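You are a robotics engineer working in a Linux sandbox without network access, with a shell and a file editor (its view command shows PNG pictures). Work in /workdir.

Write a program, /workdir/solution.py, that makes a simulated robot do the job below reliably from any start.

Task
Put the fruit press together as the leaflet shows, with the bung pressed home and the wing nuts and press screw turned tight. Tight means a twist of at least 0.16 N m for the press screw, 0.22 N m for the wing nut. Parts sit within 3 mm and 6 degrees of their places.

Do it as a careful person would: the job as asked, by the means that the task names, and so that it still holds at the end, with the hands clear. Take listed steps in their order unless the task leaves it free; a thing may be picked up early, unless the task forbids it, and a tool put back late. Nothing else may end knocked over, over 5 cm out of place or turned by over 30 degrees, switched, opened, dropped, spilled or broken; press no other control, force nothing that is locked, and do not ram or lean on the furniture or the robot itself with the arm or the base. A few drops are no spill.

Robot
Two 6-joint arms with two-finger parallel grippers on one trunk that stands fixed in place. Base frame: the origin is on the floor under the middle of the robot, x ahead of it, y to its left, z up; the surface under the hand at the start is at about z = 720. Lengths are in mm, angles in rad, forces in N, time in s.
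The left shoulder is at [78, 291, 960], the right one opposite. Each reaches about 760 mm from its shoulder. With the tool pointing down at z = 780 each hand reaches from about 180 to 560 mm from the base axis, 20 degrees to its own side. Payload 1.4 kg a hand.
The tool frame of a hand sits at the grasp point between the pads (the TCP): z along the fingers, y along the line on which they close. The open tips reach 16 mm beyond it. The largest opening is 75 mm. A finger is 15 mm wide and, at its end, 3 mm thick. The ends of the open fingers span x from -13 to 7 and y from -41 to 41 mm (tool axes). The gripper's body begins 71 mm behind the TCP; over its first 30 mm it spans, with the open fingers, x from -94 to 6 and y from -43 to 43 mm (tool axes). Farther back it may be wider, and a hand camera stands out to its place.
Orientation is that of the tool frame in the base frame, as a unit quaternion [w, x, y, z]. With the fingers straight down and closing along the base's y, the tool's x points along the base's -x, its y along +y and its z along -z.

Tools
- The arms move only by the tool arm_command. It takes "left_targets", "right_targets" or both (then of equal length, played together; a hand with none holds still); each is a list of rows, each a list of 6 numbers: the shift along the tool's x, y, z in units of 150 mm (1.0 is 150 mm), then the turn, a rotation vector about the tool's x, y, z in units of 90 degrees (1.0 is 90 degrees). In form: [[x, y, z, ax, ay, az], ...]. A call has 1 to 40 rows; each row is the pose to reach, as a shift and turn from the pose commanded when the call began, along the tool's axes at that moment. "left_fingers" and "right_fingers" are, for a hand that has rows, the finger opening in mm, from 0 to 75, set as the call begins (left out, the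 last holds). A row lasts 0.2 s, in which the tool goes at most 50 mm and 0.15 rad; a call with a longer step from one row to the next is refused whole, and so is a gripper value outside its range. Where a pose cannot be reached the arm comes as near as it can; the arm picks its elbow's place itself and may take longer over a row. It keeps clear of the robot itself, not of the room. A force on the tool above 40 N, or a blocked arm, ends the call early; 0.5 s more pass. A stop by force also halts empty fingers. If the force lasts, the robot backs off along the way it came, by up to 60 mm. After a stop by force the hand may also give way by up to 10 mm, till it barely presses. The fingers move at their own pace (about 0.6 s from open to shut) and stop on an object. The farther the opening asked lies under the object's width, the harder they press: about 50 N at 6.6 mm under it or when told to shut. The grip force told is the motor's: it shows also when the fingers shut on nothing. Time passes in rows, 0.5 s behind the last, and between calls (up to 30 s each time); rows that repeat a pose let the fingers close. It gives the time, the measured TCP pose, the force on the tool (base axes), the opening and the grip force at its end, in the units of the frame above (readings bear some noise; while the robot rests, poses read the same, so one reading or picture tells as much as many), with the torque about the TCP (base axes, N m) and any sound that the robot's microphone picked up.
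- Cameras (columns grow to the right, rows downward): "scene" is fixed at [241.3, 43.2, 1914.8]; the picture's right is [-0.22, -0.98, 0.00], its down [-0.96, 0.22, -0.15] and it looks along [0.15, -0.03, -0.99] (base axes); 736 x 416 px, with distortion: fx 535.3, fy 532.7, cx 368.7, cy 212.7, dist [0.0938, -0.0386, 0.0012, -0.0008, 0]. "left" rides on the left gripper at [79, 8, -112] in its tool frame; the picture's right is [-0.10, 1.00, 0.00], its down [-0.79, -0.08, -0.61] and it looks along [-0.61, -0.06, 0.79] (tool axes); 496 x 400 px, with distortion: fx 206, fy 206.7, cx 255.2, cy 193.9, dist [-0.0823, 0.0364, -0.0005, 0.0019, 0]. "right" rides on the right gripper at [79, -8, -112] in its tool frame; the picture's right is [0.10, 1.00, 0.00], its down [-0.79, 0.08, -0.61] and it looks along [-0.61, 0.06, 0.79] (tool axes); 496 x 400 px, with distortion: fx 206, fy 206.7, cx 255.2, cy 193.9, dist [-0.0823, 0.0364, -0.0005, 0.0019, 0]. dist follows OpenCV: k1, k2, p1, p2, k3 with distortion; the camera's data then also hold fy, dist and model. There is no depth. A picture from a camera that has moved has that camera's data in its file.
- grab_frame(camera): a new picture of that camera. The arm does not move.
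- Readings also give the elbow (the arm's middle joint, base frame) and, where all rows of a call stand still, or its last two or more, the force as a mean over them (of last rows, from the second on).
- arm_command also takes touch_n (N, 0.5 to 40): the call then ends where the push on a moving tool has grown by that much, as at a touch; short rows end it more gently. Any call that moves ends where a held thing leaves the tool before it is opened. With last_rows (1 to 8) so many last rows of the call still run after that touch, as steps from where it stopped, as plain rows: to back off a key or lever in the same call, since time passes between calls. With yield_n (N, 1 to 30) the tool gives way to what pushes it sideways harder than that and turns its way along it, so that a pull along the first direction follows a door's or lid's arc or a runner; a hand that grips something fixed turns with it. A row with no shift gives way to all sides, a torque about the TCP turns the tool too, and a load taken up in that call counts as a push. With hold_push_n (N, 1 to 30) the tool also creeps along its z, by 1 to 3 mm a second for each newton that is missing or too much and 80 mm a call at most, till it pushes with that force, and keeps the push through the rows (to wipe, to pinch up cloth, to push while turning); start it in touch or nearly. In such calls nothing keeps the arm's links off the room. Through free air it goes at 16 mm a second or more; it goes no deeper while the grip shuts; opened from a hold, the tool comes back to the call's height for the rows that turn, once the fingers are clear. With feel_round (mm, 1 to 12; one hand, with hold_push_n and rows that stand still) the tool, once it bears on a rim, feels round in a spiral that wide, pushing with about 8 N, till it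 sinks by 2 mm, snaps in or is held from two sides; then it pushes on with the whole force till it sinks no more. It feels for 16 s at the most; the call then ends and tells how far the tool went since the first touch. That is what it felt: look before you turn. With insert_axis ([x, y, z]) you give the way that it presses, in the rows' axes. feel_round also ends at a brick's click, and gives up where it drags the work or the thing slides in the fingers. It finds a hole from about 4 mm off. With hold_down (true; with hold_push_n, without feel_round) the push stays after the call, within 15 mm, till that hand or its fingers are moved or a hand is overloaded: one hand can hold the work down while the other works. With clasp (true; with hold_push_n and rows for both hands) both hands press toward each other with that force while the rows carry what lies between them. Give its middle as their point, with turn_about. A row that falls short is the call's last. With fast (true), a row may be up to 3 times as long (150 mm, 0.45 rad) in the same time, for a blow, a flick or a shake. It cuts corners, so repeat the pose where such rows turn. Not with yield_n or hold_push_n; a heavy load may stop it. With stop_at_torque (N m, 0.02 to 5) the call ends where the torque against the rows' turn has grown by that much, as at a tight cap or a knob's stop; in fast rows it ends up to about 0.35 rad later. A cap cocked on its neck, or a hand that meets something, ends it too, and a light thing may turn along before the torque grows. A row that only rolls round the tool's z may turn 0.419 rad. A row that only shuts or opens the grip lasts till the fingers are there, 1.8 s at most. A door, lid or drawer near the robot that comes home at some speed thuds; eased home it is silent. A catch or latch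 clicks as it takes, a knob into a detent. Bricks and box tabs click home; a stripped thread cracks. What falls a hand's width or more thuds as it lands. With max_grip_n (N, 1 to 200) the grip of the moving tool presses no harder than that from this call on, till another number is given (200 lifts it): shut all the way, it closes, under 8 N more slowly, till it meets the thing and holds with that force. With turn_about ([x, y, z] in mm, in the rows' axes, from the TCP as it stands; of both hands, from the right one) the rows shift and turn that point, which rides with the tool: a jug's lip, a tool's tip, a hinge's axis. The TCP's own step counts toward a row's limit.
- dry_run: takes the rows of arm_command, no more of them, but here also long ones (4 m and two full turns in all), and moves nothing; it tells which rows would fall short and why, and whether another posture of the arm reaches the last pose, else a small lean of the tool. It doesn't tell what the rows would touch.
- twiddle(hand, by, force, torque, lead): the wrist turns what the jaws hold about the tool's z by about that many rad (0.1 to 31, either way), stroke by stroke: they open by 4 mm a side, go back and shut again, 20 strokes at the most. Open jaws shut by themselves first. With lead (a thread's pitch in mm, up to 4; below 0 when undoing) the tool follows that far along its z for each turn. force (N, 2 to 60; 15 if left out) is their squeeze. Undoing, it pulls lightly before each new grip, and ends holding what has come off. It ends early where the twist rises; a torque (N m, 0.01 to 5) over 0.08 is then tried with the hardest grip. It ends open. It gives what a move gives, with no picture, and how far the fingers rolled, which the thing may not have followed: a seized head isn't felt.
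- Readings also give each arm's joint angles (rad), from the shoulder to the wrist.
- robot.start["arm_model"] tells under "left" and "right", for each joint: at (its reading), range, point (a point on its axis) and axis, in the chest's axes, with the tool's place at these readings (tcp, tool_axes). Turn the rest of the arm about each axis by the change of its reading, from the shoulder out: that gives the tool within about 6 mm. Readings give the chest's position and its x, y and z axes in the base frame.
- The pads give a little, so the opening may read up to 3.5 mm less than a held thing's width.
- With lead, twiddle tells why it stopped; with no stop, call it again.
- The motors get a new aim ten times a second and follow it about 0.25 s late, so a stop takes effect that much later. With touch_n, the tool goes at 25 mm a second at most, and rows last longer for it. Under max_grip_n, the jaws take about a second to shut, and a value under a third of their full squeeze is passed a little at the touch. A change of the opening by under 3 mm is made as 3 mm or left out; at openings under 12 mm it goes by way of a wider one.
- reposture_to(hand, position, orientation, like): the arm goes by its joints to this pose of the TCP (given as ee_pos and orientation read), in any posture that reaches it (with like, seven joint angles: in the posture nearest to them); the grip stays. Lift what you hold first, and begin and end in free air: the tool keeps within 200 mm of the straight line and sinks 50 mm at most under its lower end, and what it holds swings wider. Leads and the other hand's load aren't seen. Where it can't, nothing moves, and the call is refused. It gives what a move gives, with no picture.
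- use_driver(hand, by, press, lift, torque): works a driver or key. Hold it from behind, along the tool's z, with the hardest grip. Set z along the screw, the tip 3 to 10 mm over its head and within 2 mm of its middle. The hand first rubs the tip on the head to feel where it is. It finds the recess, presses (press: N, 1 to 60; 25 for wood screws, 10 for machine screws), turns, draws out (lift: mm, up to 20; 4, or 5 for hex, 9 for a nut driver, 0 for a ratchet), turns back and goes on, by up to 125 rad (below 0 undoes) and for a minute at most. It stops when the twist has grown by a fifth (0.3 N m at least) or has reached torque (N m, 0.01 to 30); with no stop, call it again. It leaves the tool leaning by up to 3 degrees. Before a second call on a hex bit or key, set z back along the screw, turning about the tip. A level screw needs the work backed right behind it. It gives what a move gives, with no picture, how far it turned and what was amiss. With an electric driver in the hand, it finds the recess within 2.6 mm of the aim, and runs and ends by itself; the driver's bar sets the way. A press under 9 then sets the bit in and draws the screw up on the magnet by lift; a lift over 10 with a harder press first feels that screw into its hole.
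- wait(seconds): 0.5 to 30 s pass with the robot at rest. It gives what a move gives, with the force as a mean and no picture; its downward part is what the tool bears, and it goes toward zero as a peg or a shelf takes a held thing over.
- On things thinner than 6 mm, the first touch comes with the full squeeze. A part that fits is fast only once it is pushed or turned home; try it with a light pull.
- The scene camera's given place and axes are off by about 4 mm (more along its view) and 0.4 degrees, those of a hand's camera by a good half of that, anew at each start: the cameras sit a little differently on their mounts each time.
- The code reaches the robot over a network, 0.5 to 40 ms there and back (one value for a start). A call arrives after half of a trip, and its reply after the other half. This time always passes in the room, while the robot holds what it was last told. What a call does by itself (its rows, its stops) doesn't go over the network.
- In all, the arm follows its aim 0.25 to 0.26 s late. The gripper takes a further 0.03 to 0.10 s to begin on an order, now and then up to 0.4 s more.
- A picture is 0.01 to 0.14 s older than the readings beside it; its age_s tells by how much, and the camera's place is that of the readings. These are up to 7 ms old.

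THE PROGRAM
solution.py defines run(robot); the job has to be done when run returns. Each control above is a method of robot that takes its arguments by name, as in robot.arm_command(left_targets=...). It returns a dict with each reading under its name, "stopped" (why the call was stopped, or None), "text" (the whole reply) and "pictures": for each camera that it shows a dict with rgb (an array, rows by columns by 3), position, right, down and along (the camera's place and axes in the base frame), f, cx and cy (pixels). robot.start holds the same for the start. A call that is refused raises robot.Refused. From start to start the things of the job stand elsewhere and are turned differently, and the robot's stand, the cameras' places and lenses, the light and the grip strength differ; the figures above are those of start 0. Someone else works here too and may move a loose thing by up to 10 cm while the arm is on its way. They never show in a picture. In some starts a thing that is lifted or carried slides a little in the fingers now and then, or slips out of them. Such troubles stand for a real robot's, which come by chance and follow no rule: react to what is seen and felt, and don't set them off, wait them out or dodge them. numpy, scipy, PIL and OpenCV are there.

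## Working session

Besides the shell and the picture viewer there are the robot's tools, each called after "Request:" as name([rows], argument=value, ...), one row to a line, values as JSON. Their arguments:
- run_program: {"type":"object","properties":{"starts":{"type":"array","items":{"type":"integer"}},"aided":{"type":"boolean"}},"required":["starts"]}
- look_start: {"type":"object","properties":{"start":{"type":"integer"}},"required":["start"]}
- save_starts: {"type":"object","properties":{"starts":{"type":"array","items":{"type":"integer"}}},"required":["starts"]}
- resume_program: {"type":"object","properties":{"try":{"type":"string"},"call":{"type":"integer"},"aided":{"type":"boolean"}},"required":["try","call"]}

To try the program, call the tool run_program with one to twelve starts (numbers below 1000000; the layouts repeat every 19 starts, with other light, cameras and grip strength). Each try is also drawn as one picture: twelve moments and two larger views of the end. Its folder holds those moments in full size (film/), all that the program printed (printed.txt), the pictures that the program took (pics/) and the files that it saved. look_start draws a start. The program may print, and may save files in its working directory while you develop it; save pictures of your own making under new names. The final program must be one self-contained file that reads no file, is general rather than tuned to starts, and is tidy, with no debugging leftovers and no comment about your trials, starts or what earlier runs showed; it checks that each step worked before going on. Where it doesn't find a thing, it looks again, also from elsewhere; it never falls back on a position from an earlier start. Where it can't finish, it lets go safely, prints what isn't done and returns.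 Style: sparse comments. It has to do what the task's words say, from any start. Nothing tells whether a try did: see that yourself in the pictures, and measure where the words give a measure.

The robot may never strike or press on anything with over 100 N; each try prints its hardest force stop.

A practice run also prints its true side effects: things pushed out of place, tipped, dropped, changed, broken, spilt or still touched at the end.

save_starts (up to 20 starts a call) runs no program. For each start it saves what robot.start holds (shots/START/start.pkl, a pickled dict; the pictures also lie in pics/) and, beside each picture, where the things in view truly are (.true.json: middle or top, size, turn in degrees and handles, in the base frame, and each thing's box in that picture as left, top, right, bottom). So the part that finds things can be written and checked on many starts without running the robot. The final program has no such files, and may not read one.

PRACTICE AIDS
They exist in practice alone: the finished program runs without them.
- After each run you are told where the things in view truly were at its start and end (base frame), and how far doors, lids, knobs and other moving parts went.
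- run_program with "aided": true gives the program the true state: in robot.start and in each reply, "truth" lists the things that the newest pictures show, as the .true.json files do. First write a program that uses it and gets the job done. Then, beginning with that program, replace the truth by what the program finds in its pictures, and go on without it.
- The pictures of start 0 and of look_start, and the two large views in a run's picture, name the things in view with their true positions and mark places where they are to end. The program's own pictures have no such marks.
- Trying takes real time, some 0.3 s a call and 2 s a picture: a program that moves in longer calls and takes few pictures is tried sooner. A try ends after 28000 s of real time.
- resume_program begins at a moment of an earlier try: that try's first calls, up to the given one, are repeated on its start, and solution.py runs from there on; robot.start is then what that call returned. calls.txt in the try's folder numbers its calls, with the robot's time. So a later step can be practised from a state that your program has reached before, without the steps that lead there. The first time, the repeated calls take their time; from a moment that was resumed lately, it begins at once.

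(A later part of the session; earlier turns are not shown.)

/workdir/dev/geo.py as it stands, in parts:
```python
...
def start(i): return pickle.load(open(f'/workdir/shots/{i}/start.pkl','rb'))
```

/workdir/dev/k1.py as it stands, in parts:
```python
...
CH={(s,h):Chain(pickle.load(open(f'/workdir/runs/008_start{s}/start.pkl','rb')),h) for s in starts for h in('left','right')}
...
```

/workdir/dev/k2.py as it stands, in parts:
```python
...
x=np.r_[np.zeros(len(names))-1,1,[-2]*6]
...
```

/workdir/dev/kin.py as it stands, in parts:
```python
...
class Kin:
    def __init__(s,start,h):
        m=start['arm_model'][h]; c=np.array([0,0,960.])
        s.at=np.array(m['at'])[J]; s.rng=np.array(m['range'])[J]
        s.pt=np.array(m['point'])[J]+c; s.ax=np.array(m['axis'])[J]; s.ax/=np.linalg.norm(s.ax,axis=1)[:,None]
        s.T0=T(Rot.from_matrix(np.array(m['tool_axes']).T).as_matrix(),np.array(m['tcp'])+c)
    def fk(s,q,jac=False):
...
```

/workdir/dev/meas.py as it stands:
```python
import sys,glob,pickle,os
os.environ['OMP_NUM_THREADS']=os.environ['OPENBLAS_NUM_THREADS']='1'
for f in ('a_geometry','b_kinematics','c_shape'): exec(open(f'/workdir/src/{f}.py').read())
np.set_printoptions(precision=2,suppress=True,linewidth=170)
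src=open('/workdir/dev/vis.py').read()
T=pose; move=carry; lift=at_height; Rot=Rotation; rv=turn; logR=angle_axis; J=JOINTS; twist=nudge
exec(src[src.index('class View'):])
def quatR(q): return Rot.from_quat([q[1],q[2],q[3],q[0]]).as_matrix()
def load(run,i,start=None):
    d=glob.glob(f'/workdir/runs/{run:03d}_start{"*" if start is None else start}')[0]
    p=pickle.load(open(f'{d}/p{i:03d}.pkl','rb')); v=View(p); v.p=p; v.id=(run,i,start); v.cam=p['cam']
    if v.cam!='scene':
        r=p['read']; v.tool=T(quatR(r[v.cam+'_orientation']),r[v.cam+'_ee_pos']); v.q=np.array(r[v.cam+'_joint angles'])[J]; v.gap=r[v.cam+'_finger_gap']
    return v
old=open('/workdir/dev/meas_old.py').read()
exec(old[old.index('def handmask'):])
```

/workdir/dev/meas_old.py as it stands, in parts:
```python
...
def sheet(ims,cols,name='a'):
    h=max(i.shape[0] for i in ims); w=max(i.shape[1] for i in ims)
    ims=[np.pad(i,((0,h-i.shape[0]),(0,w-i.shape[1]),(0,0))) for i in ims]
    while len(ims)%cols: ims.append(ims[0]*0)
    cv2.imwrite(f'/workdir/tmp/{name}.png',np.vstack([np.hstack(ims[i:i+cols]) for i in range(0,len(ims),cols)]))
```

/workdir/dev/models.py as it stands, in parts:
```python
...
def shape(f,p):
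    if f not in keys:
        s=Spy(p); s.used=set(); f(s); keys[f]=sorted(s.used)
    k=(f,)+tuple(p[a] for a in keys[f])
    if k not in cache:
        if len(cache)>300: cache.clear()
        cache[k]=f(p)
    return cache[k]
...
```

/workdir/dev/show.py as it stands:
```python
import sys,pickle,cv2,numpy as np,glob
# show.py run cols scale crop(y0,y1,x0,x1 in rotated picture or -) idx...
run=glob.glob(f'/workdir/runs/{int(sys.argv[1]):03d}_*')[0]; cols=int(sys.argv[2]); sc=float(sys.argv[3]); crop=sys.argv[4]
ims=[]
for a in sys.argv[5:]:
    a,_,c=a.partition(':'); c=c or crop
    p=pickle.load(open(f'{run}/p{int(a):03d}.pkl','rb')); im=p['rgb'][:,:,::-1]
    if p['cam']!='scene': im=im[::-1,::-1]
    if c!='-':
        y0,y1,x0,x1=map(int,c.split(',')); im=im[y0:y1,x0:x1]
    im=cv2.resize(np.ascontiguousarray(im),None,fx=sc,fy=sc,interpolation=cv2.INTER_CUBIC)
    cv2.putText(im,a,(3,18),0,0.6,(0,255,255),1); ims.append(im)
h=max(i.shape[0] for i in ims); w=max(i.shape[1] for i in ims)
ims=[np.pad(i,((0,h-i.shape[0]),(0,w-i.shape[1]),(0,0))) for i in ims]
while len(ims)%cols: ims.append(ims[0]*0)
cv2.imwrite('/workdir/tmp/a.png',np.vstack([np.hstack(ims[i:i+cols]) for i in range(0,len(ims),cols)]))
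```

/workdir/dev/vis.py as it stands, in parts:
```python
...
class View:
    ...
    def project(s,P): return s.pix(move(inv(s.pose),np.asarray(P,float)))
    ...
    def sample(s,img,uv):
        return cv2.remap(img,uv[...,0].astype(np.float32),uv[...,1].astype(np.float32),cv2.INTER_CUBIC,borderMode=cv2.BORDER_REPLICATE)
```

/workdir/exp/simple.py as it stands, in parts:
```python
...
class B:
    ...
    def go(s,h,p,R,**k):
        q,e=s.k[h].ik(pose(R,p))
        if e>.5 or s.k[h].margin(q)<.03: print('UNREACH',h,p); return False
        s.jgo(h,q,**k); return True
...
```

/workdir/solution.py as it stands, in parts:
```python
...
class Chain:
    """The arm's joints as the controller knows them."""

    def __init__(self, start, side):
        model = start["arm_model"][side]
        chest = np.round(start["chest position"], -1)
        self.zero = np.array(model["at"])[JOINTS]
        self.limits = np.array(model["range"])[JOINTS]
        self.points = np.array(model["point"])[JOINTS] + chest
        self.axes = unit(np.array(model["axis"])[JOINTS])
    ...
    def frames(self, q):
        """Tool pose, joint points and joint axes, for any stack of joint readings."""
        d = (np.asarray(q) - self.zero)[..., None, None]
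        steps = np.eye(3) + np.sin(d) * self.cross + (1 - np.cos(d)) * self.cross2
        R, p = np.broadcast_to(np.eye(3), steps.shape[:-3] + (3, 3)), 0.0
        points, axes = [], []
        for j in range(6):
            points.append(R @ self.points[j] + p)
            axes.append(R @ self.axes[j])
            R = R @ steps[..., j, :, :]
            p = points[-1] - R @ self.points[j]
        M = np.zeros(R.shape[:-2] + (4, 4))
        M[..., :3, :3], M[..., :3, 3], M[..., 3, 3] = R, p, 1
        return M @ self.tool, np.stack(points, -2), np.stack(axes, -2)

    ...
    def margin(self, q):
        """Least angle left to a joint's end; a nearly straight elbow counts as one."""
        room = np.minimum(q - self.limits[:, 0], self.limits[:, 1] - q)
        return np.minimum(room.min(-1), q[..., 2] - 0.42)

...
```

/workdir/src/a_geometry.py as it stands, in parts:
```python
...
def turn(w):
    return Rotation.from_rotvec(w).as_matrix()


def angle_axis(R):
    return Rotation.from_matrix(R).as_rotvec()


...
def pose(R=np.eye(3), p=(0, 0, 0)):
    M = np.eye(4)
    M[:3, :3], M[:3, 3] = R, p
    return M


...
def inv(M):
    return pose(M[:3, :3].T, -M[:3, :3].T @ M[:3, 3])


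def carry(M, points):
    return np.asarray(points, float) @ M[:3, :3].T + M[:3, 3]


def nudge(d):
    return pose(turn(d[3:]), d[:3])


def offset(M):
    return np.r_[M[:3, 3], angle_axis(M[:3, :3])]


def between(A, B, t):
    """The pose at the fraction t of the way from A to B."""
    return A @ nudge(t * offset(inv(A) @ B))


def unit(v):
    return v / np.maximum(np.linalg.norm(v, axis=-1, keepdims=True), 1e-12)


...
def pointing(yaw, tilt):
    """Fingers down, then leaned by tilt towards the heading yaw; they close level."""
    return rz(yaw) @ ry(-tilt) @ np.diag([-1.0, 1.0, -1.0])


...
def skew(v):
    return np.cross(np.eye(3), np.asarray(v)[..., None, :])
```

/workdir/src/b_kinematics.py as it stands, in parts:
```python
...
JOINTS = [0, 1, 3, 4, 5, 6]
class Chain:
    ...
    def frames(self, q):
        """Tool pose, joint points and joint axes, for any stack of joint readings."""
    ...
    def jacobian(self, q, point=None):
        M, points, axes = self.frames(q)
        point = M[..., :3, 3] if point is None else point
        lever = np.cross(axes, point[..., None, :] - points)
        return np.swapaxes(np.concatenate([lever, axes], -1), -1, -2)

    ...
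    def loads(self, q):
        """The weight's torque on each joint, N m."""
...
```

```bash
cd /workdir/dev && cat > k3.py <<'EOF'
from k1 import *
X=[];Y=[];Q=[]
for s in starts:
    for i in range(1,29):
        p=pickle.load(open(f'/workdir/runs/008_start{s}/p{i:03d}.pkl','rb')); h=p['cam']; r=p['read']; k=CH[s,h]
        q=np.array(r[h+'_joint angles'])[JOINTS]; J=k.jacobian(q); J[:3]/=1000
        X.append(p['cmd'][h]-q); Y.append(J.T@np.r_[r[h+'_contact_force'],r[h+'_ft_torque']]); Q.append(k.loads(q))
X=np.array(X);Y=np.array(Y);Q=np.array(Q)
for j in range(6):
    A=np.c_[X[:,j],np.ones(len(X)),Q[:,j]]; c=np.linalg.lstsq(A,Y[:,j],rcond=None)[0]
    print(j,c,'res',np.std(Y[:,j]-A@c).round(3),'std',Y[:,j].std().round(3),np.degrees(np.percentile(X[:,j],[2,15,35,50,65,85,98])),'load',Q[:,j].min().round(2),Q[:,j].max().round(2))
k=CH[3,'left']; print(k.zero,'\n',np.degrees(k.limits),'\n',k.points,'\n',k.axes,'\n',k.tool); print(r.keys()); print(r['text'])
for s in (2,4,5):
  for h in ('left','right'):
    k=CH[s,h]; M,p,a=k.frames(np.array([0,0,0,0,np.pi/2,0])); print(s,h,p.round(1).tolist(),M[:3,3],a.round(3).tolist() if s==2 else '')
EOF
python3 k3.py
```

```text
0 [-9.48 -0.04  0.  ] res 0.255 std 0.26 [-0.52 -0.32 -0.11  0.07  0.2   0.35  0.57] load 0.0 0.0
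1 [16.65 -0.2   0.04] res 0.28 std 0.465 [-1.74 -1.45 -0.97  0.73  1.    1.26  1.69] load 4.08 10.89
2 [-46.82   0.81  -0.17] res 0.477 std 0.97 [-2.06 -1.35 -0.94 -0.58  0.39  0.9   1.32] load 4.61 5.54
3 [19.48 -0.05  0.54] res 0.713 std 0.749 [-1.27 -0.87 -0.61 -0.24  0.37  0.76  1.34] load 0.06 0.98
4 [-1.31  0.01 -0.05] res 0.094 std 0.095 [-0.88 -0.7  -0.41  0.5   0.62  0.77  1.02] load -0.21 0.22
5 [-1.46  0.    1.91] res 0.084 std 0.086 [-0.9  -0.64 -0.36  0.36  0.54  0.72  1.01] load -0.01 0.01
[0.43 0.08 1.57 1.49 1.58 0.42] 
 [[-148.  173.]
 [ -88.  118.]
 [   2.  175.]
 [ -88.   88.]
 [   2.  178.]
 [-118.  118.]] 
 [[  60.   300.   919.1]
 [  78.2  291.7  960. ]
 [  97.4  283.1 1223.2]
 [ 324.1  180.4 1264. ]
 [ 360.6  163.9 1190.3]
 [ 325.   180.5 1154.8]] 
 [[ 0.    0.   -1.  ]
 [ 0.41  0.91  0.  ]
 [ 0.41  0.91  0.  ]
 [ 0.41  0.91  0.  ]
 [ 0.91 -0.41  0.01]
 [-0.01 -0.01  1.  ]] 
 [[  -1.      0.01    0.01  282.6 ]
 [   0.01    1.      0.01  182.  ]
 [  -0.01    0.01   -1.   1023.2 ]
 [   0.      0.      0.      1.  ]]
dict_keys(['stopped', 'text', 'time', 'left_ee_pos', 'left_orientation', 'left_contact_force', 'left_mean force', 'left_ft_torque', 'left_finger_gap', 'left_gripper_force', 'left_joint angles', 'left_elbow', 'right_ee_pos', 'right_orientation', 'right_contact_force', 'right_mean force', 'right_ft_torque', 'right_finger_gap', 'right_gripper_force', 'right_joint angles', 'right_elbow', "right joints allow a turn about the tool's z of", 'chest position', 'chest axes', 'truth'])
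time: 86.1
left_ee_pos: [230.1, 521.4, 1009.9]
left_orientation: [0.04, -0.091, 0.995, 0.006]
left_contact_force: [0.9, 0.7, 0.5]
left_mean force: [1.05, 0.54, 0.24]
left_ft_torque: [0.03, 0.01, 0.02]
left_finger_gap: 75.0
left_gripper_force: 0.1
left_joint angles: [-0.846, 0.101, 0.0, 1.59, 1.384, 1.525, -0.661]
left_elbow: [90.9, 334.9, 1223.0]
right_ee_pos: [422.3, -158.8, 1013.5]
right_orientation: [0.109, -0.521, 0.843, -0.08]
right_contact_force: [3.5, 1.6, 0.6]
right_mean force: [2.84, 1.5, 0.99]
right_ft_torque: [0.03, -0.02, -0.02]
right_finger_gap: 75.0
right_gripper_force: 0.0
right_joint angles: [0.499, 0.384, 0.0, 1.246, 1.283, 1.717, -0.625]
right_elbow: [164.0, -243.3, 1205.1]
right joints allow a turn about the tool's z of: [2.793, -1.396]
chest position: [-0.1, -0.0, 960.1]
chest axes: [[1.0, 0.0, 0.0], [0.0, 1.0, 0.0], [0.0, 0.0, 1.0]]
2 left [[60.0, 300.0, 919.1], [80.0, 300.0, 960.0], [80.1, 300.0, 1224.0], [20.1, 300.0, 1468.9], [-19.5, 300.0, 1542.8], [20.0, 300.0, 1578.2]] [  63.99  300.03 1709.19] [[0.0, 0.0, -1.0], [-0.0, 1.0, 0.0], [-0.0, 1.0, 0.0], [-0.0, 1.0, 0.0], [-1.0, -0.0, 0.0], [0.0, -0.0, -1.0]]
2 right [[60.0, -300.0, 919.1], [80.0, -299.9, 960.0], [80.0, -300.0, 1224.0], [20.0, -299.9, 1469.0], [-19.5, -300.0, 1543.0], [20.0, -300.0, 1578.3]] [  63.95 -300.07 1709.35] [[0.0, 0.0, 1.0], [-0.0, 1.0, 0.0], [-0.0, 1.0, 0.0], [-0.0, 1.0, 0.0], [1.0, 0.0, 0.0], [-0.0, -0.0, 1.0]]
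4 left [[60.0, 300.0, 919.1], [80.0, 299.9, 960.0], [80.0, 300.0, 1224.0], [20.1, 300.0, 1469.0], [-19.4, 300.0, 1543.0], [20.1, 300.0, 1578.3]] [  64.11  300.03 1709.35] 
4 right [[60.0, -300.0, 919.1], [80.0, -299.9, 960.0], [80.0, -299.9, 1224.0], [20.1, -300.0, 1468.9], [-19.4, -300.1, 1542.9], [20.1, -300.0, 1578.1]] [  64.05 -300.01 1709.16] 
5 left [[60.0, 300.0, 919.1], [80.0, 299.9, 960.0], [80.0, 300.0, 1224.0], [20.0, 300.0, 1469.0], [-19.5, 300.0, 1543.0], [20.1, 300.0, 1578.3]] [  64.04  300.   1709.34] 
5 right [[60.0, -300.0, 919.1], [80.0, -300.0, 960.0], [80.0, -300.0, 1224.0], [20.0, -299.9, 1469.0], [-19.5, -300.0, 1543.0], [20.1, -300.0, 1578.3]] [  64.06 -299.99 1709.27] 
```

```bash
cd /workdir
python3 dev/show.py 5 4 1.0 0,400,50,450 1 2 3 4 5 6 7 8 9 10 11 12
```

```text
(no output)
```

View /workdir/tmp/a.png

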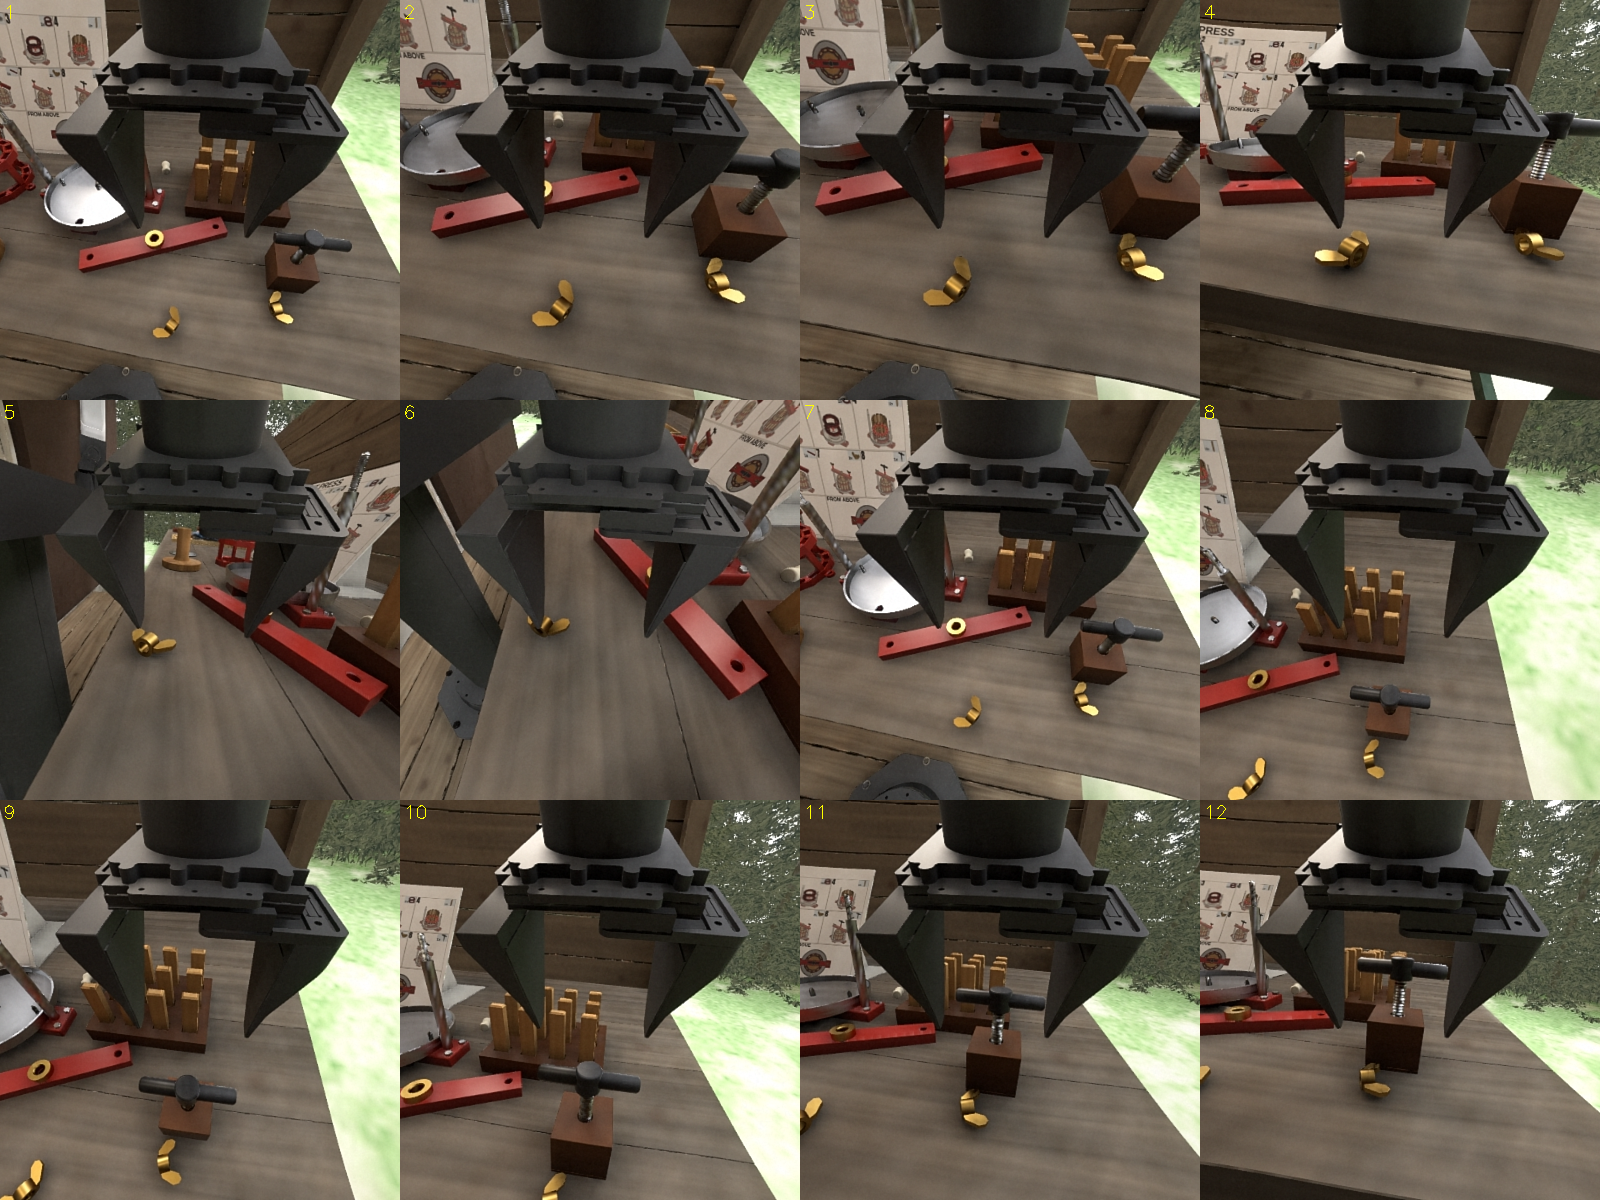

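```bash
cd /workdir && python3 dev/show.py 5 4 5.5 - 2:270,340,170,240 3:245,315,165,235 4:215,285,160,230 5:205,275,170,240 2:245,315,340,410 3:225,295,355,425 4:210,280,355,425 12:245,315,190,260 9:330,400,180,250 11:270,340,185,255 10:255,325,205,275 12:150,220,215,285
```

```text
(no output)
```

View /workdir/tmp/a.png

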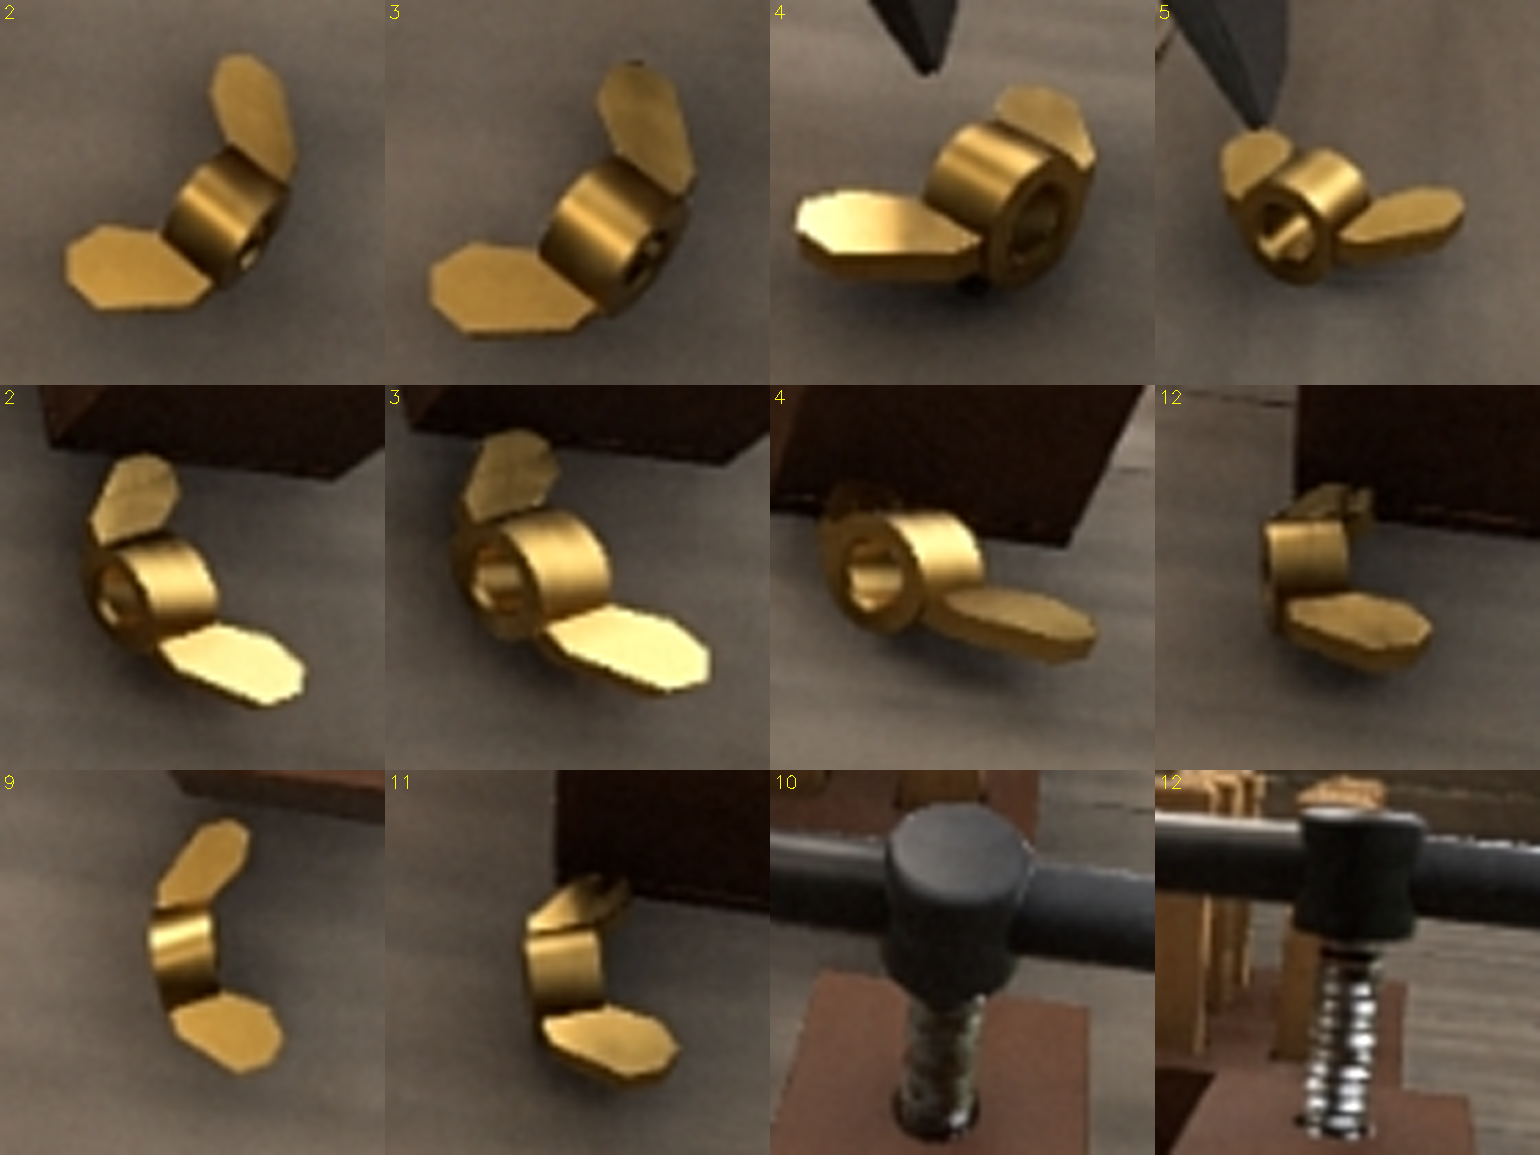

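```bash
cd /workdir/dev && cat > v1.py <<'EOF'
from meas import *
ims=[]
for s in (2,3,4,5,7,8,9,10,12,13):
    v=load(8,0,s); X,Y=np.meshgrid(np.arange(760,200,-1.9),np.arange(600,-450,-1.9),indexing='ij')
    uv=v.project(np.stack([X,Y,X*0+730],-1)); im=v.sample(v.rgb,uv)[:,:,::-1].copy(); cv2.putText(im,str(s),(3,18),0,.6,(0,255,255),1); ims.append(im)
sheet(ims,3)
EOF
python3 v1.py
```

```text
(no output)
```

View /workdir/tmp/a.png

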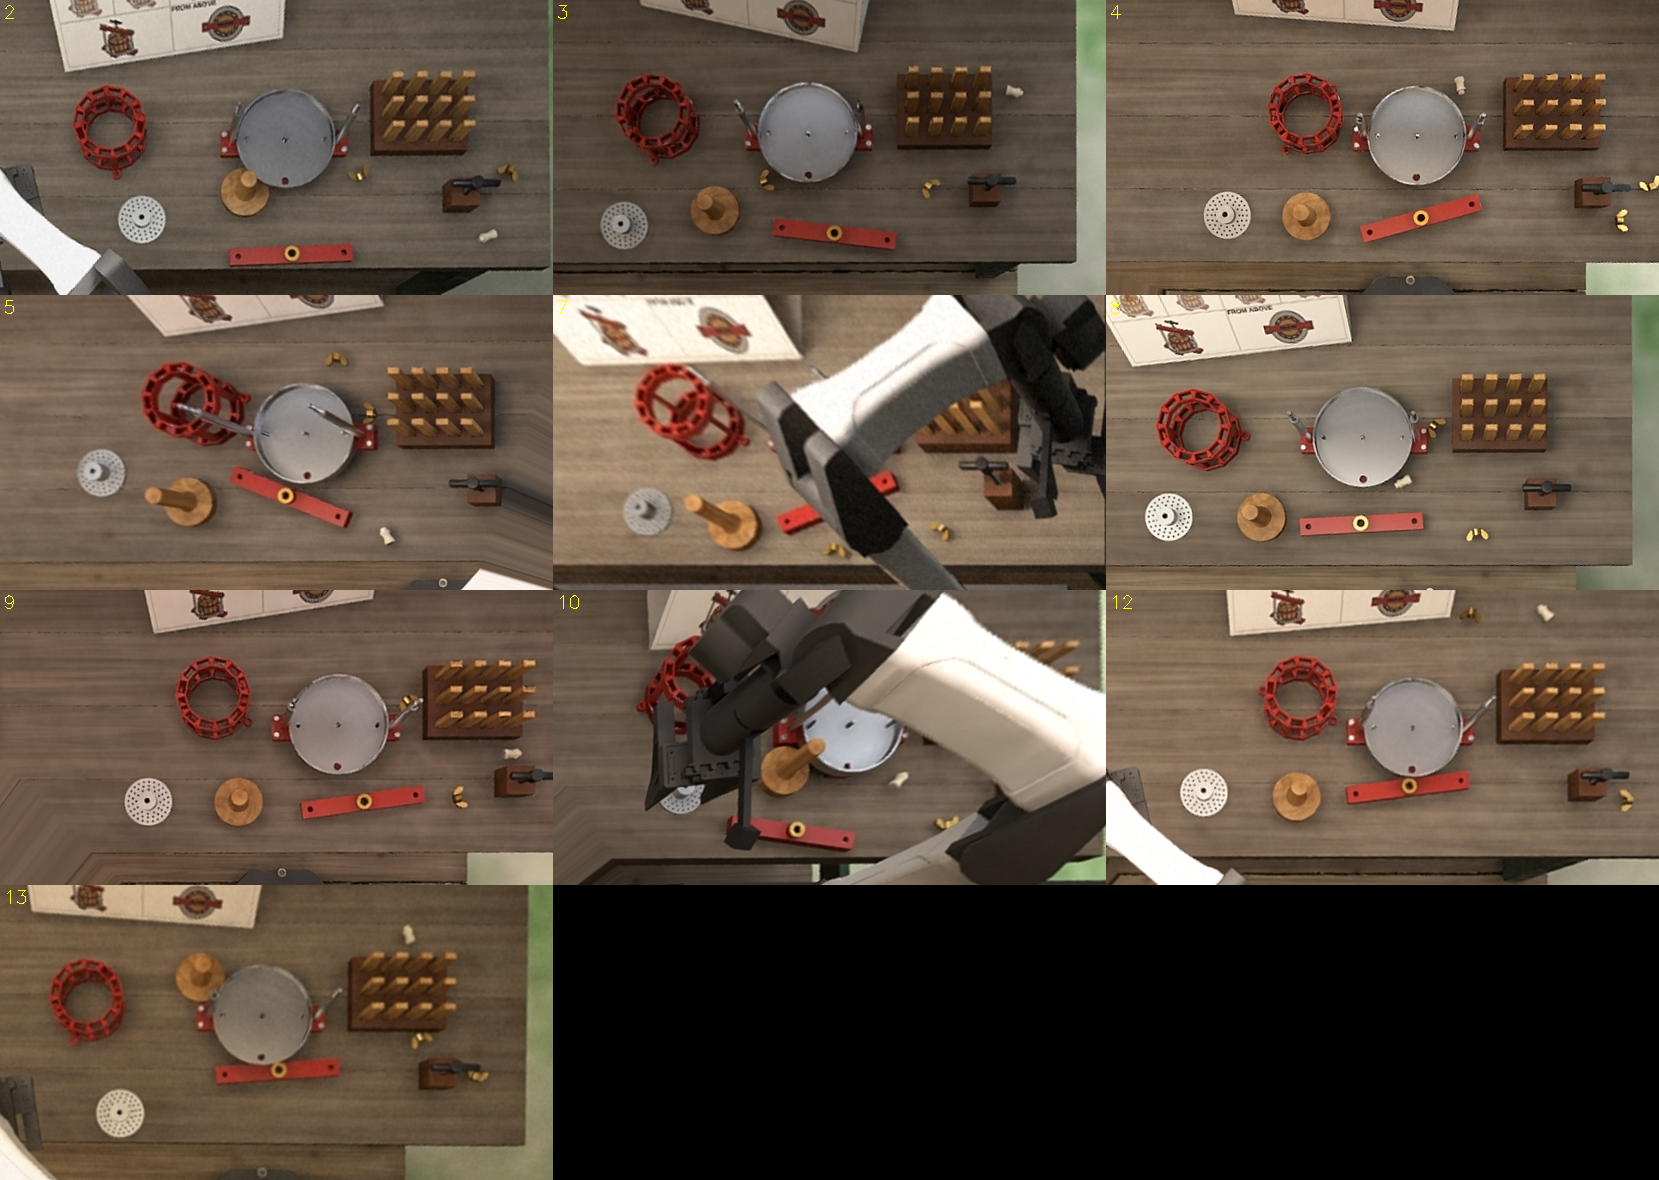

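```bash
cd /workdir && cat > src/b_kinematics.py <<'EOF'


# ---------------------------------------------------------------- kinematics

JOINTS = [0, 1, 3, 4, 5, 6]
UPRIGHT = np.array([0, 0, 0, 0, np.pi / 2, 0])


class Chain:
    """The arm's joints as the controller knows them."""

    def __init__(self, start, side):
        model = start["arm_model"][side]
        chest = np.round(start["chest position"], -1)
        self.zero = np.array(model["at"])[JOINTS]
        self.limits = np.array(model["range"])[JOINTS]
        self.points = np.array(model["point"])[JOINTS] + chest
        self.axes = unit(np.array(model["axis"])[JOINTS])
        R = Rotation.from_matrix(np.array(model["tool_axes"]).T).as_matrix()
        self.tool = pose(R, np.array(model["tcp"]) + chest)
        self.cross = skew(self.axes)
        self.cross2 = self.cross @ self.cross
        tool, points, axes = self.frames(UPRIGHT)
        self.shoulder = np.r_[points[0, :2], points[1, 2]]
        self.hand = np.sign(axes[0, 2])
        self.lead = points[1, 0] - points[0, 0]
        self.links = np.linalg.norm(np.diff(points[1:4], axis=0), axis=1)
        self.crook = np.arctan2(*(points[3] - points[2])[::2])
        self.neck = points[4, 2] - points[3, 2]
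        self.wrist = np.array([points[3, 0] - tool[0, 3], 0, points[4, 2] - tool[2, 3], 1])

    def frames(self, q):
        """Tool pose, joint points and joint axes, for any stack of joint readings."""
        d = (np.asarray(q) - self.zero)[..., None, None]
        steps = np.eye(3) + np.sin(d) * self.cross + (1 - np.cos(d)) * self.cross2
        R, p = np.broadcast_to(np.eye(3), steps.shape[:-3] + (3, 3)), 0.0
        points, axes = [], []
        for j in range(6):
            points.append(R @ self.points[j] + p)
            axes.append(R @ self.axes[j])
            R = R @ steps[..., j, :, :]
            p = points[-1] - R @ self.points[j]
        return pose(R, p) @ self.tool, np.stack(points, -2), np.stack(axes, -2)

    def fk(self, q):
        return self.frames(q)[0]

    def jacobian(self, q, point=None):
        M, points, axes = self.frames(q)
        point = M[..., :3, 3] if point is None else point
        lever = np.cross(axes, point[..., None, :] - points)
        return np.swapaxes(np.concatenate([lever, axes], -1), -1, -2)

    def ik(self, goals):
        """Joint angles for a stack of tool poses; out of reach, the elbow is bent the wrong way."""
        wx, wy, wz = np.moveaxis((goals @ self.wrist)[..., :3] - self.shoulder, -1, 0)
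        swing = np.arctan2(wy, wx)
        c, s = np.cos(swing)[..., None], np.sin(swing)[..., None]
        out = c * goals[..., 0, :3] + s * goals[..., 1, :3]
        side = c * goals[..., 1, :3] - s * goals[..., 0, :3]
        pitch = np.arctan2(-out[..., 2], -goals[..., 2, 2]) + np.pi
        r = np.hypot(wx, wy) - self.lead - self.neck * np.sin(pitch)
        h = wz - self.neck * np.cos(pitch)
        a, b = self.links
        fold = (r * r + h * h - a * a - b * b) / (2 * a * b)
        bend = np.arccos(np.clip(fold, -1, 1))
        lift = np.arctan2(r, h) - np.arctan2(b * np.sin(bend), a + b * np.cos(bend))
        elbow = bend - self.crook - np.maximum(fold - 1, 0)
        yaw = np.pi / 2 - self.hand * np.arcsin(np.clip(side[..., 2], -1, 1))
        roll = self.hand * np.arctan2(side[..., 0], side[..., 1])
        return np.stack([self.hand * swing, lift, elbow, pitch - lift - elbow, yaw, roll], -1)

    def margin(self, q):
        """Least angle left to a joint's end; a nearly straight elbow counts as one."""
        room = np.minimum(q - self.limits[:, 0], self.limits[:, 1] - q)
        return np.minimum(room.min(-1), q[..., 2] - 0.42)

    def loads(self, q):
        """The hand's weight as a torque on each joint, N m."""
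        M, points, axes = self.frames(q)
        torque = 0.0
        for kg, centre in ((0.35, (-44, 0, -165, 1)), (0.6, (-40, 0, -95, 1))):
            torque = torque - 9.81e-3 * kg * np.cross(axes, (M @ centre)[..., None, :3] - points)[..., 2]
        return torque
EOF
python3 - <<'EOF'
import re
s=open('/workdir/src/a_geometry.py').read()
s=s.replace('''    M = np.eye(4)
    M[:3, :3], M[:3, 3] = R, p
    return M''','''    M = np.zeros(np.broadcast_shapes(np.shape(R)[:-2], np.shape(p)[:-1]) + (4, 4))
    M[..., :3, :3], M[..., :3, 3], M[..., 3, 3] = R, p, 1
    return M''')
s=s.replace('''    return pose(M[:3, :3].T, -M[:3, :3].T @ M[:3, 3])''','''    return np.linalg.inv(M)''')
s=s.replace('''    return np.asarray(points, float) @ M[:3, :3].T + M[:3, 3]''','''    moved = np.asarray(points, float) @ np.swapaxes(M[..., :3, :3], -1, -2)
    return moved + (M[:3, 3] if M.ndim == 2 else M[..., None, :3, 3])''')
s=s.replace('''    return pose(turn(d[3:]), d[:3])''','''    return pose(turn(d[..., 3:]), d[..., :3])''')
s=s.replace('''    return np.r_[M[:3, 3], angle_axis(M[:3, :3])]''','''    return np.concatenate([M[..., :3, 3], angle_axis(M[..., :3, :3])], -1)''')
for a,i in (('rx','[1, 0, 0]'),('ry','[0, 1, 0]'),('rz','[0, 0, 1]')):
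    s=re.sub(r'def %s\(deg\):\n.*\n'%a,'def %s(deg):\n    return turn(np.multiply.outer(np.radians(deg), %s))\n'%(a,i),s)
s=s.replace("nudge(t * offset(inv(A) @ B))","nudge(np.multiply.outer(t, offset(inv(A) @ B)))")
open('/workdir/src/a_geometry.py','w').write(s)
EOF
cd dev && cat > k4.py <<'EOF'
from meas import *
import time
st=pickle.load(open('/workdir/runs/008_start3/start.pkl','rb'))
for h in ('left','right'):
    k=Chain(st,h); print(k.shoulder,k.lead,k.links,k.crook,k.neck,k.wrist,np.degrees(k.limits[0]))
    q=np.random.default_rng(0).uniform([-1,0,.6,-1,.6,-2],[1,1.2,2,1.4,2.5,2],(50000,6)); M=k.fk(q); t=time.time(); r=k.ik(M); print(time.time()-t)
    print(np.degrees(np.percentile(np.abs(r-q),[50,90,99],axis=0)), np.percentile(np.abs(k.fk(r)-M)[:,:3,3],[50,90,99]))
EOF
python3 k4.py
```

```text
[ 60. 300. 960.] 20.003176353514206 [264.04 252.2 ] -0.23998417307312403 73.99173429272537 [ -43.99    0.   -166.31    1.  ] [-148.  173.]
0.009840965270996094
[[0.   0.01 0.01 0.02 0.   0.  ]
 [0.   0.01 0.03 0.02 0.01 0.  ]
 [0.   0.02 0.05 0.03 0.01 0.01]] [0.02 0.03 0.04]
[  60. -300.  960.] 20.00023542289634 [263.95 252.22] -0.24026651678605995 73.95553825267984 [ -43.93    0.   -166.35    1.  ] [-148.  173.]
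0.009326696395874023
[[0.   0.01 0.02 0.01 0.   0.01]
 [0.01 0.03 0.04 0.03 0.01 0.02]
 [0.02 0.04 0.08 0.05 0.01 0.02]] [0.04 0.11 0.16]
```

```bash
cd /workdir && sed -n '/def run/,$p' runs/007_start1/solution.py; python3 - <<'EOF'
import pickle,numpy as np
np.set_printoptions(precision=2,suppress=True,linewidth=200)
L=pickle.load(open('/workdir/runs/007_start1/fr.pkl','rb')); print(len(L),L[0])
EOF
```

```text
def run(robot):
    b=B(robot); h='right'
    b.go(h,[450,-350,930],tool(0,25))
    q0=b.k[h].ik(b.cmd[h])[0]; b.log=[]
    seq=list(np.arange(0,4.1,0.25))+list(np.arange(3.75,-4.1,-0.25))+[-2,0,2,3,4,5,8,8,8,4,0,-4,-8,-8,-4,0]
    p=0
    for s in seq:
        jrows(b,h,[q0+np.radians(u)*np.array([.5,1,1,1,1,1]) for u in ((s+p)/2,s)]); p=s
    pickle.dump((q0,b.log),open('fr.pkl','wb'))
    b.go('left',[380,60,960],tool(0,0))
    b.go(h,[330,-250,1000],tool(60,50))
    b.go(h,[370,-130,1080],tool(85,75))
    for y,f in ((0,75),(0,0),(-90,0),(-90,75),(-45,20),(45,20),(90,20)):
        b.go('left',[380,60,960],tool(y,0),left_fingers=f,hold=4); b.pic(h); b.pic('left')
2 [-0.14  0.25  1.76  0.7   1.51 -0.13]
```

```bash
cd /workdir && python3 - <<'EOF'
import pickle,numpy as np
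np.set_printoptions(precision=2,suppress=True,linewidth=200)
q0,L=pickle.load(open('/workdir/runs/007_start1/fr.pkl','rb'))
print([type(x) for x in L[0]])
for l in L[:67:1]:
    print(np.degrees(l[0]-q0)[[1]],np.degrees(l[1]-q0),np.degrees(l[0]-l[1]),*[np.array(x) for x in l[2:]])
EOF
```

```text
[<class 'str'>, <class 'numpy.ndarray'>, <class 'dict'>]Traceback (most recent call last):
  File "<stdin>", line 6, in <module>
numpy._core._exceptions._UFuncNoLoopError: ufunc 'subtract' did not contain a loop with signature matching types (dtype('<U5'), dtype('float64')) -> None
```

```bash
cd /workdir && python3 - <<'EOF'
import pickle,numpy as np
np.set_printoptions(precision=2,suppress=True,linewidth=200)
q0,L=pickle.load(open('/workdir/runs/007_start1/fr.pkl','rb'))
for l in L[:67:1]:
    q=np.array(l[2]['right_joint angles'])[[0,1,3,4,5,6]]
    print(np.degrees(l[1]-q0)[[1]],np.degrees(q-q0),np.array(l[2]['right_contact_force']))
EOF
```

```text
[0.] [-0.11 -0.91  0.03  0.94 -0.55 -0.5 ] [-1.5  0.5 -0.1]
[0.25] [-0.11 -0.68  0.03  0.77 -0.15 -0.09] [-0.8  0.2  0.6]
[0.5] [-0.11 -0.51  0.03  0.77 -0.15 -0.04] [-0.8  0.4  1.4]
[0.75] [ 0.12 -0.28  0.32  0.77  0.31 -0.04] [ 0.5 -0.5  1.5]
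[1.] [0.12 0.12 0.32 0.77 0.31 0.19] [-0.3 -0.6  1.1]
[1.25] [0.24 0.29 0.32 0.77 0.71 0.71] [ 0.2 -0.8  0.5]
[1.5] [0.41 0.29 1.   0.77 1.05 1.11] [-0.4 -0.1  0.6]
[1.75] [0.52 0.52 1.52 0.77 1.34 1.28] [-0.6 -1.   0.9]
[2.] [0.64 0.98 1.52 1.17 1.45 1.51] [-0.3 -0.1 -0.3]
[2.25] [0.69 1.21 1.75 1.34 1.62 1.68] [-1.   0.1 -0.1]
[2.5] [0.81 1.38 1.92 1.57 1.74 1.85] [ 0.5 -0.3  1.7]
[2.75] [1.04 1.78 2.04 1.74 2.25 1.97] [ 0.7 -1.   1.8]
[3.] [1.09 1.9  2.32 2.09 2.43 2.25] [-0.1  0.   0.7]
[3.25] [1.09 2.07 2.61 2.26 2.54 2.48] [0.4 0.3 1.6]
[3.5] [1.44 2.41 2.72 2.54 3.06 2.88] [ 0.2 -0.7  0.1]
[3.75] [1.44 2.7  3.01 2.77 3.06 3.  ] [ 0.6 -0.3  0.7]
[4.] [1.61 3.1  3.24 3.17 3.51 3.4 ] [ 0.4 -1.   1.4]
[3.75] [1.61 3.1  3.35 3.23 3.46 3.29] [ 0.8 -1.   1.1]
[3.5] [1.61 3.1  3.35 3.23 3.46 3.29] [ 0.3 -0.1  0.4]
[3.25] [1.61 3.1  3.35 3.23 3.46 3.29] [-0.6  0.4 -1. ]
[3.] [1.44 3.1  3.35 3.23 3.34 3.29] [-0.6  0.1  0.7]
[2.75] [1.44 3.1  3.35 3.17 3.34 3.29] [ 0.4 -1.  -1. ]
[2.5] [1.32 3.1  3.35 3.17 3.11 3.29] [-0.8  0.9 -1.4]
[2.25] [1.32 3.1  3.24 3.06 2.94 2.77] [-0.2  0.3 -1. ]
[2.] [1.21 3.1  3.12 2.77 2.54 2.77] [-0.2  1.2 -0.6]
[1.75] [1.21 2.98 3.01 2.37 2.54 2.6 ] [-0.1 -0.6 -0.8]
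[1.5] [1.04 2.98 2.32 2.26 2.25 2.25] [ 0.1  1.6 -0.9]
[1.25] [1.04 2.81 2.21 2.09 2.02 1.8 ] [-0.2  0.3 -1.3]
[1.] [0.92 2.47 1.81 1.86 1.74 1.57] [-0.5  0.2 -1.8]
[0.75] [0.69 2.18 1.75 1.45 1.34 1.4 ] [-0.2  0.8 -0.4]
[0.5] [0.64 1.78 1.63 1.28 1.34 1.11] [ 0.4 -0.3 -1.2]
[0.25] [0.52 1.72 1.35 1.05 0.94 0.99] [-0.2  0.3 -1.8]
[0.] [0.29 1.09 1.12 0.54 0.65 0.77] [-0.3 -0.4  0. ]
[-0.25] [0.29 1.09 0.95 0.54 0.53 0.48] [-0.1  0.4 -0.2]
[-0.5] [0.12 0.58 0.72 0.14 0.25 0.31] [ 0.3  1.  -0.9]
[-0.75] [-0.11  0.58  0.43  0.08 -0.15 -0.32] [ 0.6  0.4 -1.1]
[-1.] [-0.17  0.29 -0.08 -0.15 -0.27 -0.5 ] [ 0.3  0.9 -1.1]
[-1.25] [-0.28  0.12 -0.14 -0.26 -0.38 -0.61] [ 0.7  0.5 -1.6]
[-1.5] [-0.39 -0.28 -0.37 -0.67 -0.9  -0.84] [ 0.5  0.3 -0.4]
[-1.75] [-0.51 -0.63 -0.37 -1.07 -0.95 -0.9 ] [ 0.4  0.7 -0.4]
[-2.] [-0.68 -0.68 -1.06 -1.12 -1.24 -1.53] [ 0.3 -0.3 -1.3]
[-2.25] [-0.68 -1.08 -1.06 -1.52 -1.47 -1.64] [ 0.8  0.5 -1.9]
[-2.5] [-0.91 -1.2  -1.34 -1.64 -1.64 -1.81] [-0.2  0.3 -1.4]
[-2.75] [-0.91 -1.49 -1.69 -1.93 -1.87 -1.93] [ 0.8  1.3 -0.5]
[-3.] [-1.08 -1.71 -1.69 -2.27 -2.39 -2.5 ] [ 0.5  0.5 -1.2]
[-3.25] [-1.31 -2.   -2.09 -2.33 -2.67 -2.73] [-0.2  1.2 -1.2]
[-3.5] [-1.37 -2.23 -2.26 -2.67 -2.79 -2.84] [-0.2 -0.9 -1.3]
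[-3.75] [-1.6  -2.52 -2.55 -2.84 -3.07 -3.25] [ 0.  -0.2 -0.8]
[-4.] [-1.6  -2.69 -2.78 -3.01 -3.36 -3.42] [ 0.4  0.8 -1.9]
[-2.] [-1.37 -2.63 -2.78 -3.01 -2.44 -2.73] [ 0.5 -0.3  0.4]
[0.] [-0.39 -0.91 -0.54 -1.35 -0.55 -0.84] [-0.3 -0.5  0.1]
[2.] [0.64 1.32 1.23 1.05 1.51 1.11] [-0.2 -0.3 -0.2]
[3.] [1.09 2.18 2.21 1.86 2.43 2.2 ] [-0.4  0.   1.8]
[4.] [1.61 3.1  3.35 2.94 3.46 3.29] [-0.1 -0.5  0. ]
[5.] [2.13 4.07 4.21 4.03 4.32 4.49] [ 0.9 -1.3  1. ]
[8.] [3.62 7.22 7.14 7.24 7.01 7.01] [0.1 0.2 1.2]
[8.] [3.62 7.4  7.14 7.64 7.52 7.35] [-0.8 -0.1  0.9]
[8.] [3.62 7.4  7.14 7.64 7.52 7.35] [-0.7 -0.4 -0.1]
[4.] [2.3  5.28 4.61 5.24 5.23 5.  ] [ 0.3  0.2 -0.5]
[0.] [0.29 0.98 0.72 1.17 1.22 0.99] [ 0.4 -0.2 -0.6]
[-4.] [-1.71 -3.09 -2.95 -2.96 -2.79 -2.84] [-0.4  0.   0.2]
[-8.] [-3.6  -7.5  -6.96 -7.25 -6.97 -7.14] [-0.9  0.7 -1.9]
[-8.] [-3.66 -7.5  -6.96 -7.25 -7.26 -7.43] [-0.5  0.9 -0.9]
[-4.] [-2.4  -4.92 -4.5  -5.54 -4.85 -5.19] [-0.1  0.2 -0.1]
[0.] [-0.51 -0.8  -0.66 -0.95 -0.9  -1.13] [ 1.  -0.6  0.1]
```

```bash
cd /workdir && cat > exp/stiff.py <<'EOF'
def run(robot):
    b=B(robot); h='right'; k=b.k[h]; log=[]
    def rec(tag): log.append((tag,b.c[h].copy(),b.q(h),np.r_[b.last.get(h+'_mean force',b.last[h+'_contact_force']),b.last[h+'_ft_torque']],b.last['time']))
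    for n,(p,y,t) in enumerate((([330,-160,0],20,0),([330,-160,0],20,30),([330,-160,0],-30,20))):
        R=pointing(y,t); p=np.array(p,float)
        b.go(h,p+[0,0,900],R,right_fingers=0)
        for z in (790,770,760,750,740,730,720,700,680,660,640,620,600,640,680,720,760):
            b.go(h,p+[0,0,z],R,hold=4); rec((n,z))
            if b.last['stopped']: break
        b.go(h,p+[0,0,900],R)
    pickle.dump(log,open('log.pkl','wb'))
    np.set_printoptions(precision=1,suppress=True,linewidth=200)
    for tag,c,q,F,t in log: print(tag,k.fk(q)[:3,3],np.degrees(c-q),F[:3],F[3:].round(2).tolist())
EOF
cat src/a_geometry.py src/b_kinematics.py exp/simple.py exp/stiff.py | sed 's/q,e=s.k\[h\].ik(pose(R,p))/q,e=s.k[h].ik(pose(R,p)),0/' > solution.py
```

```text
(no output)
```

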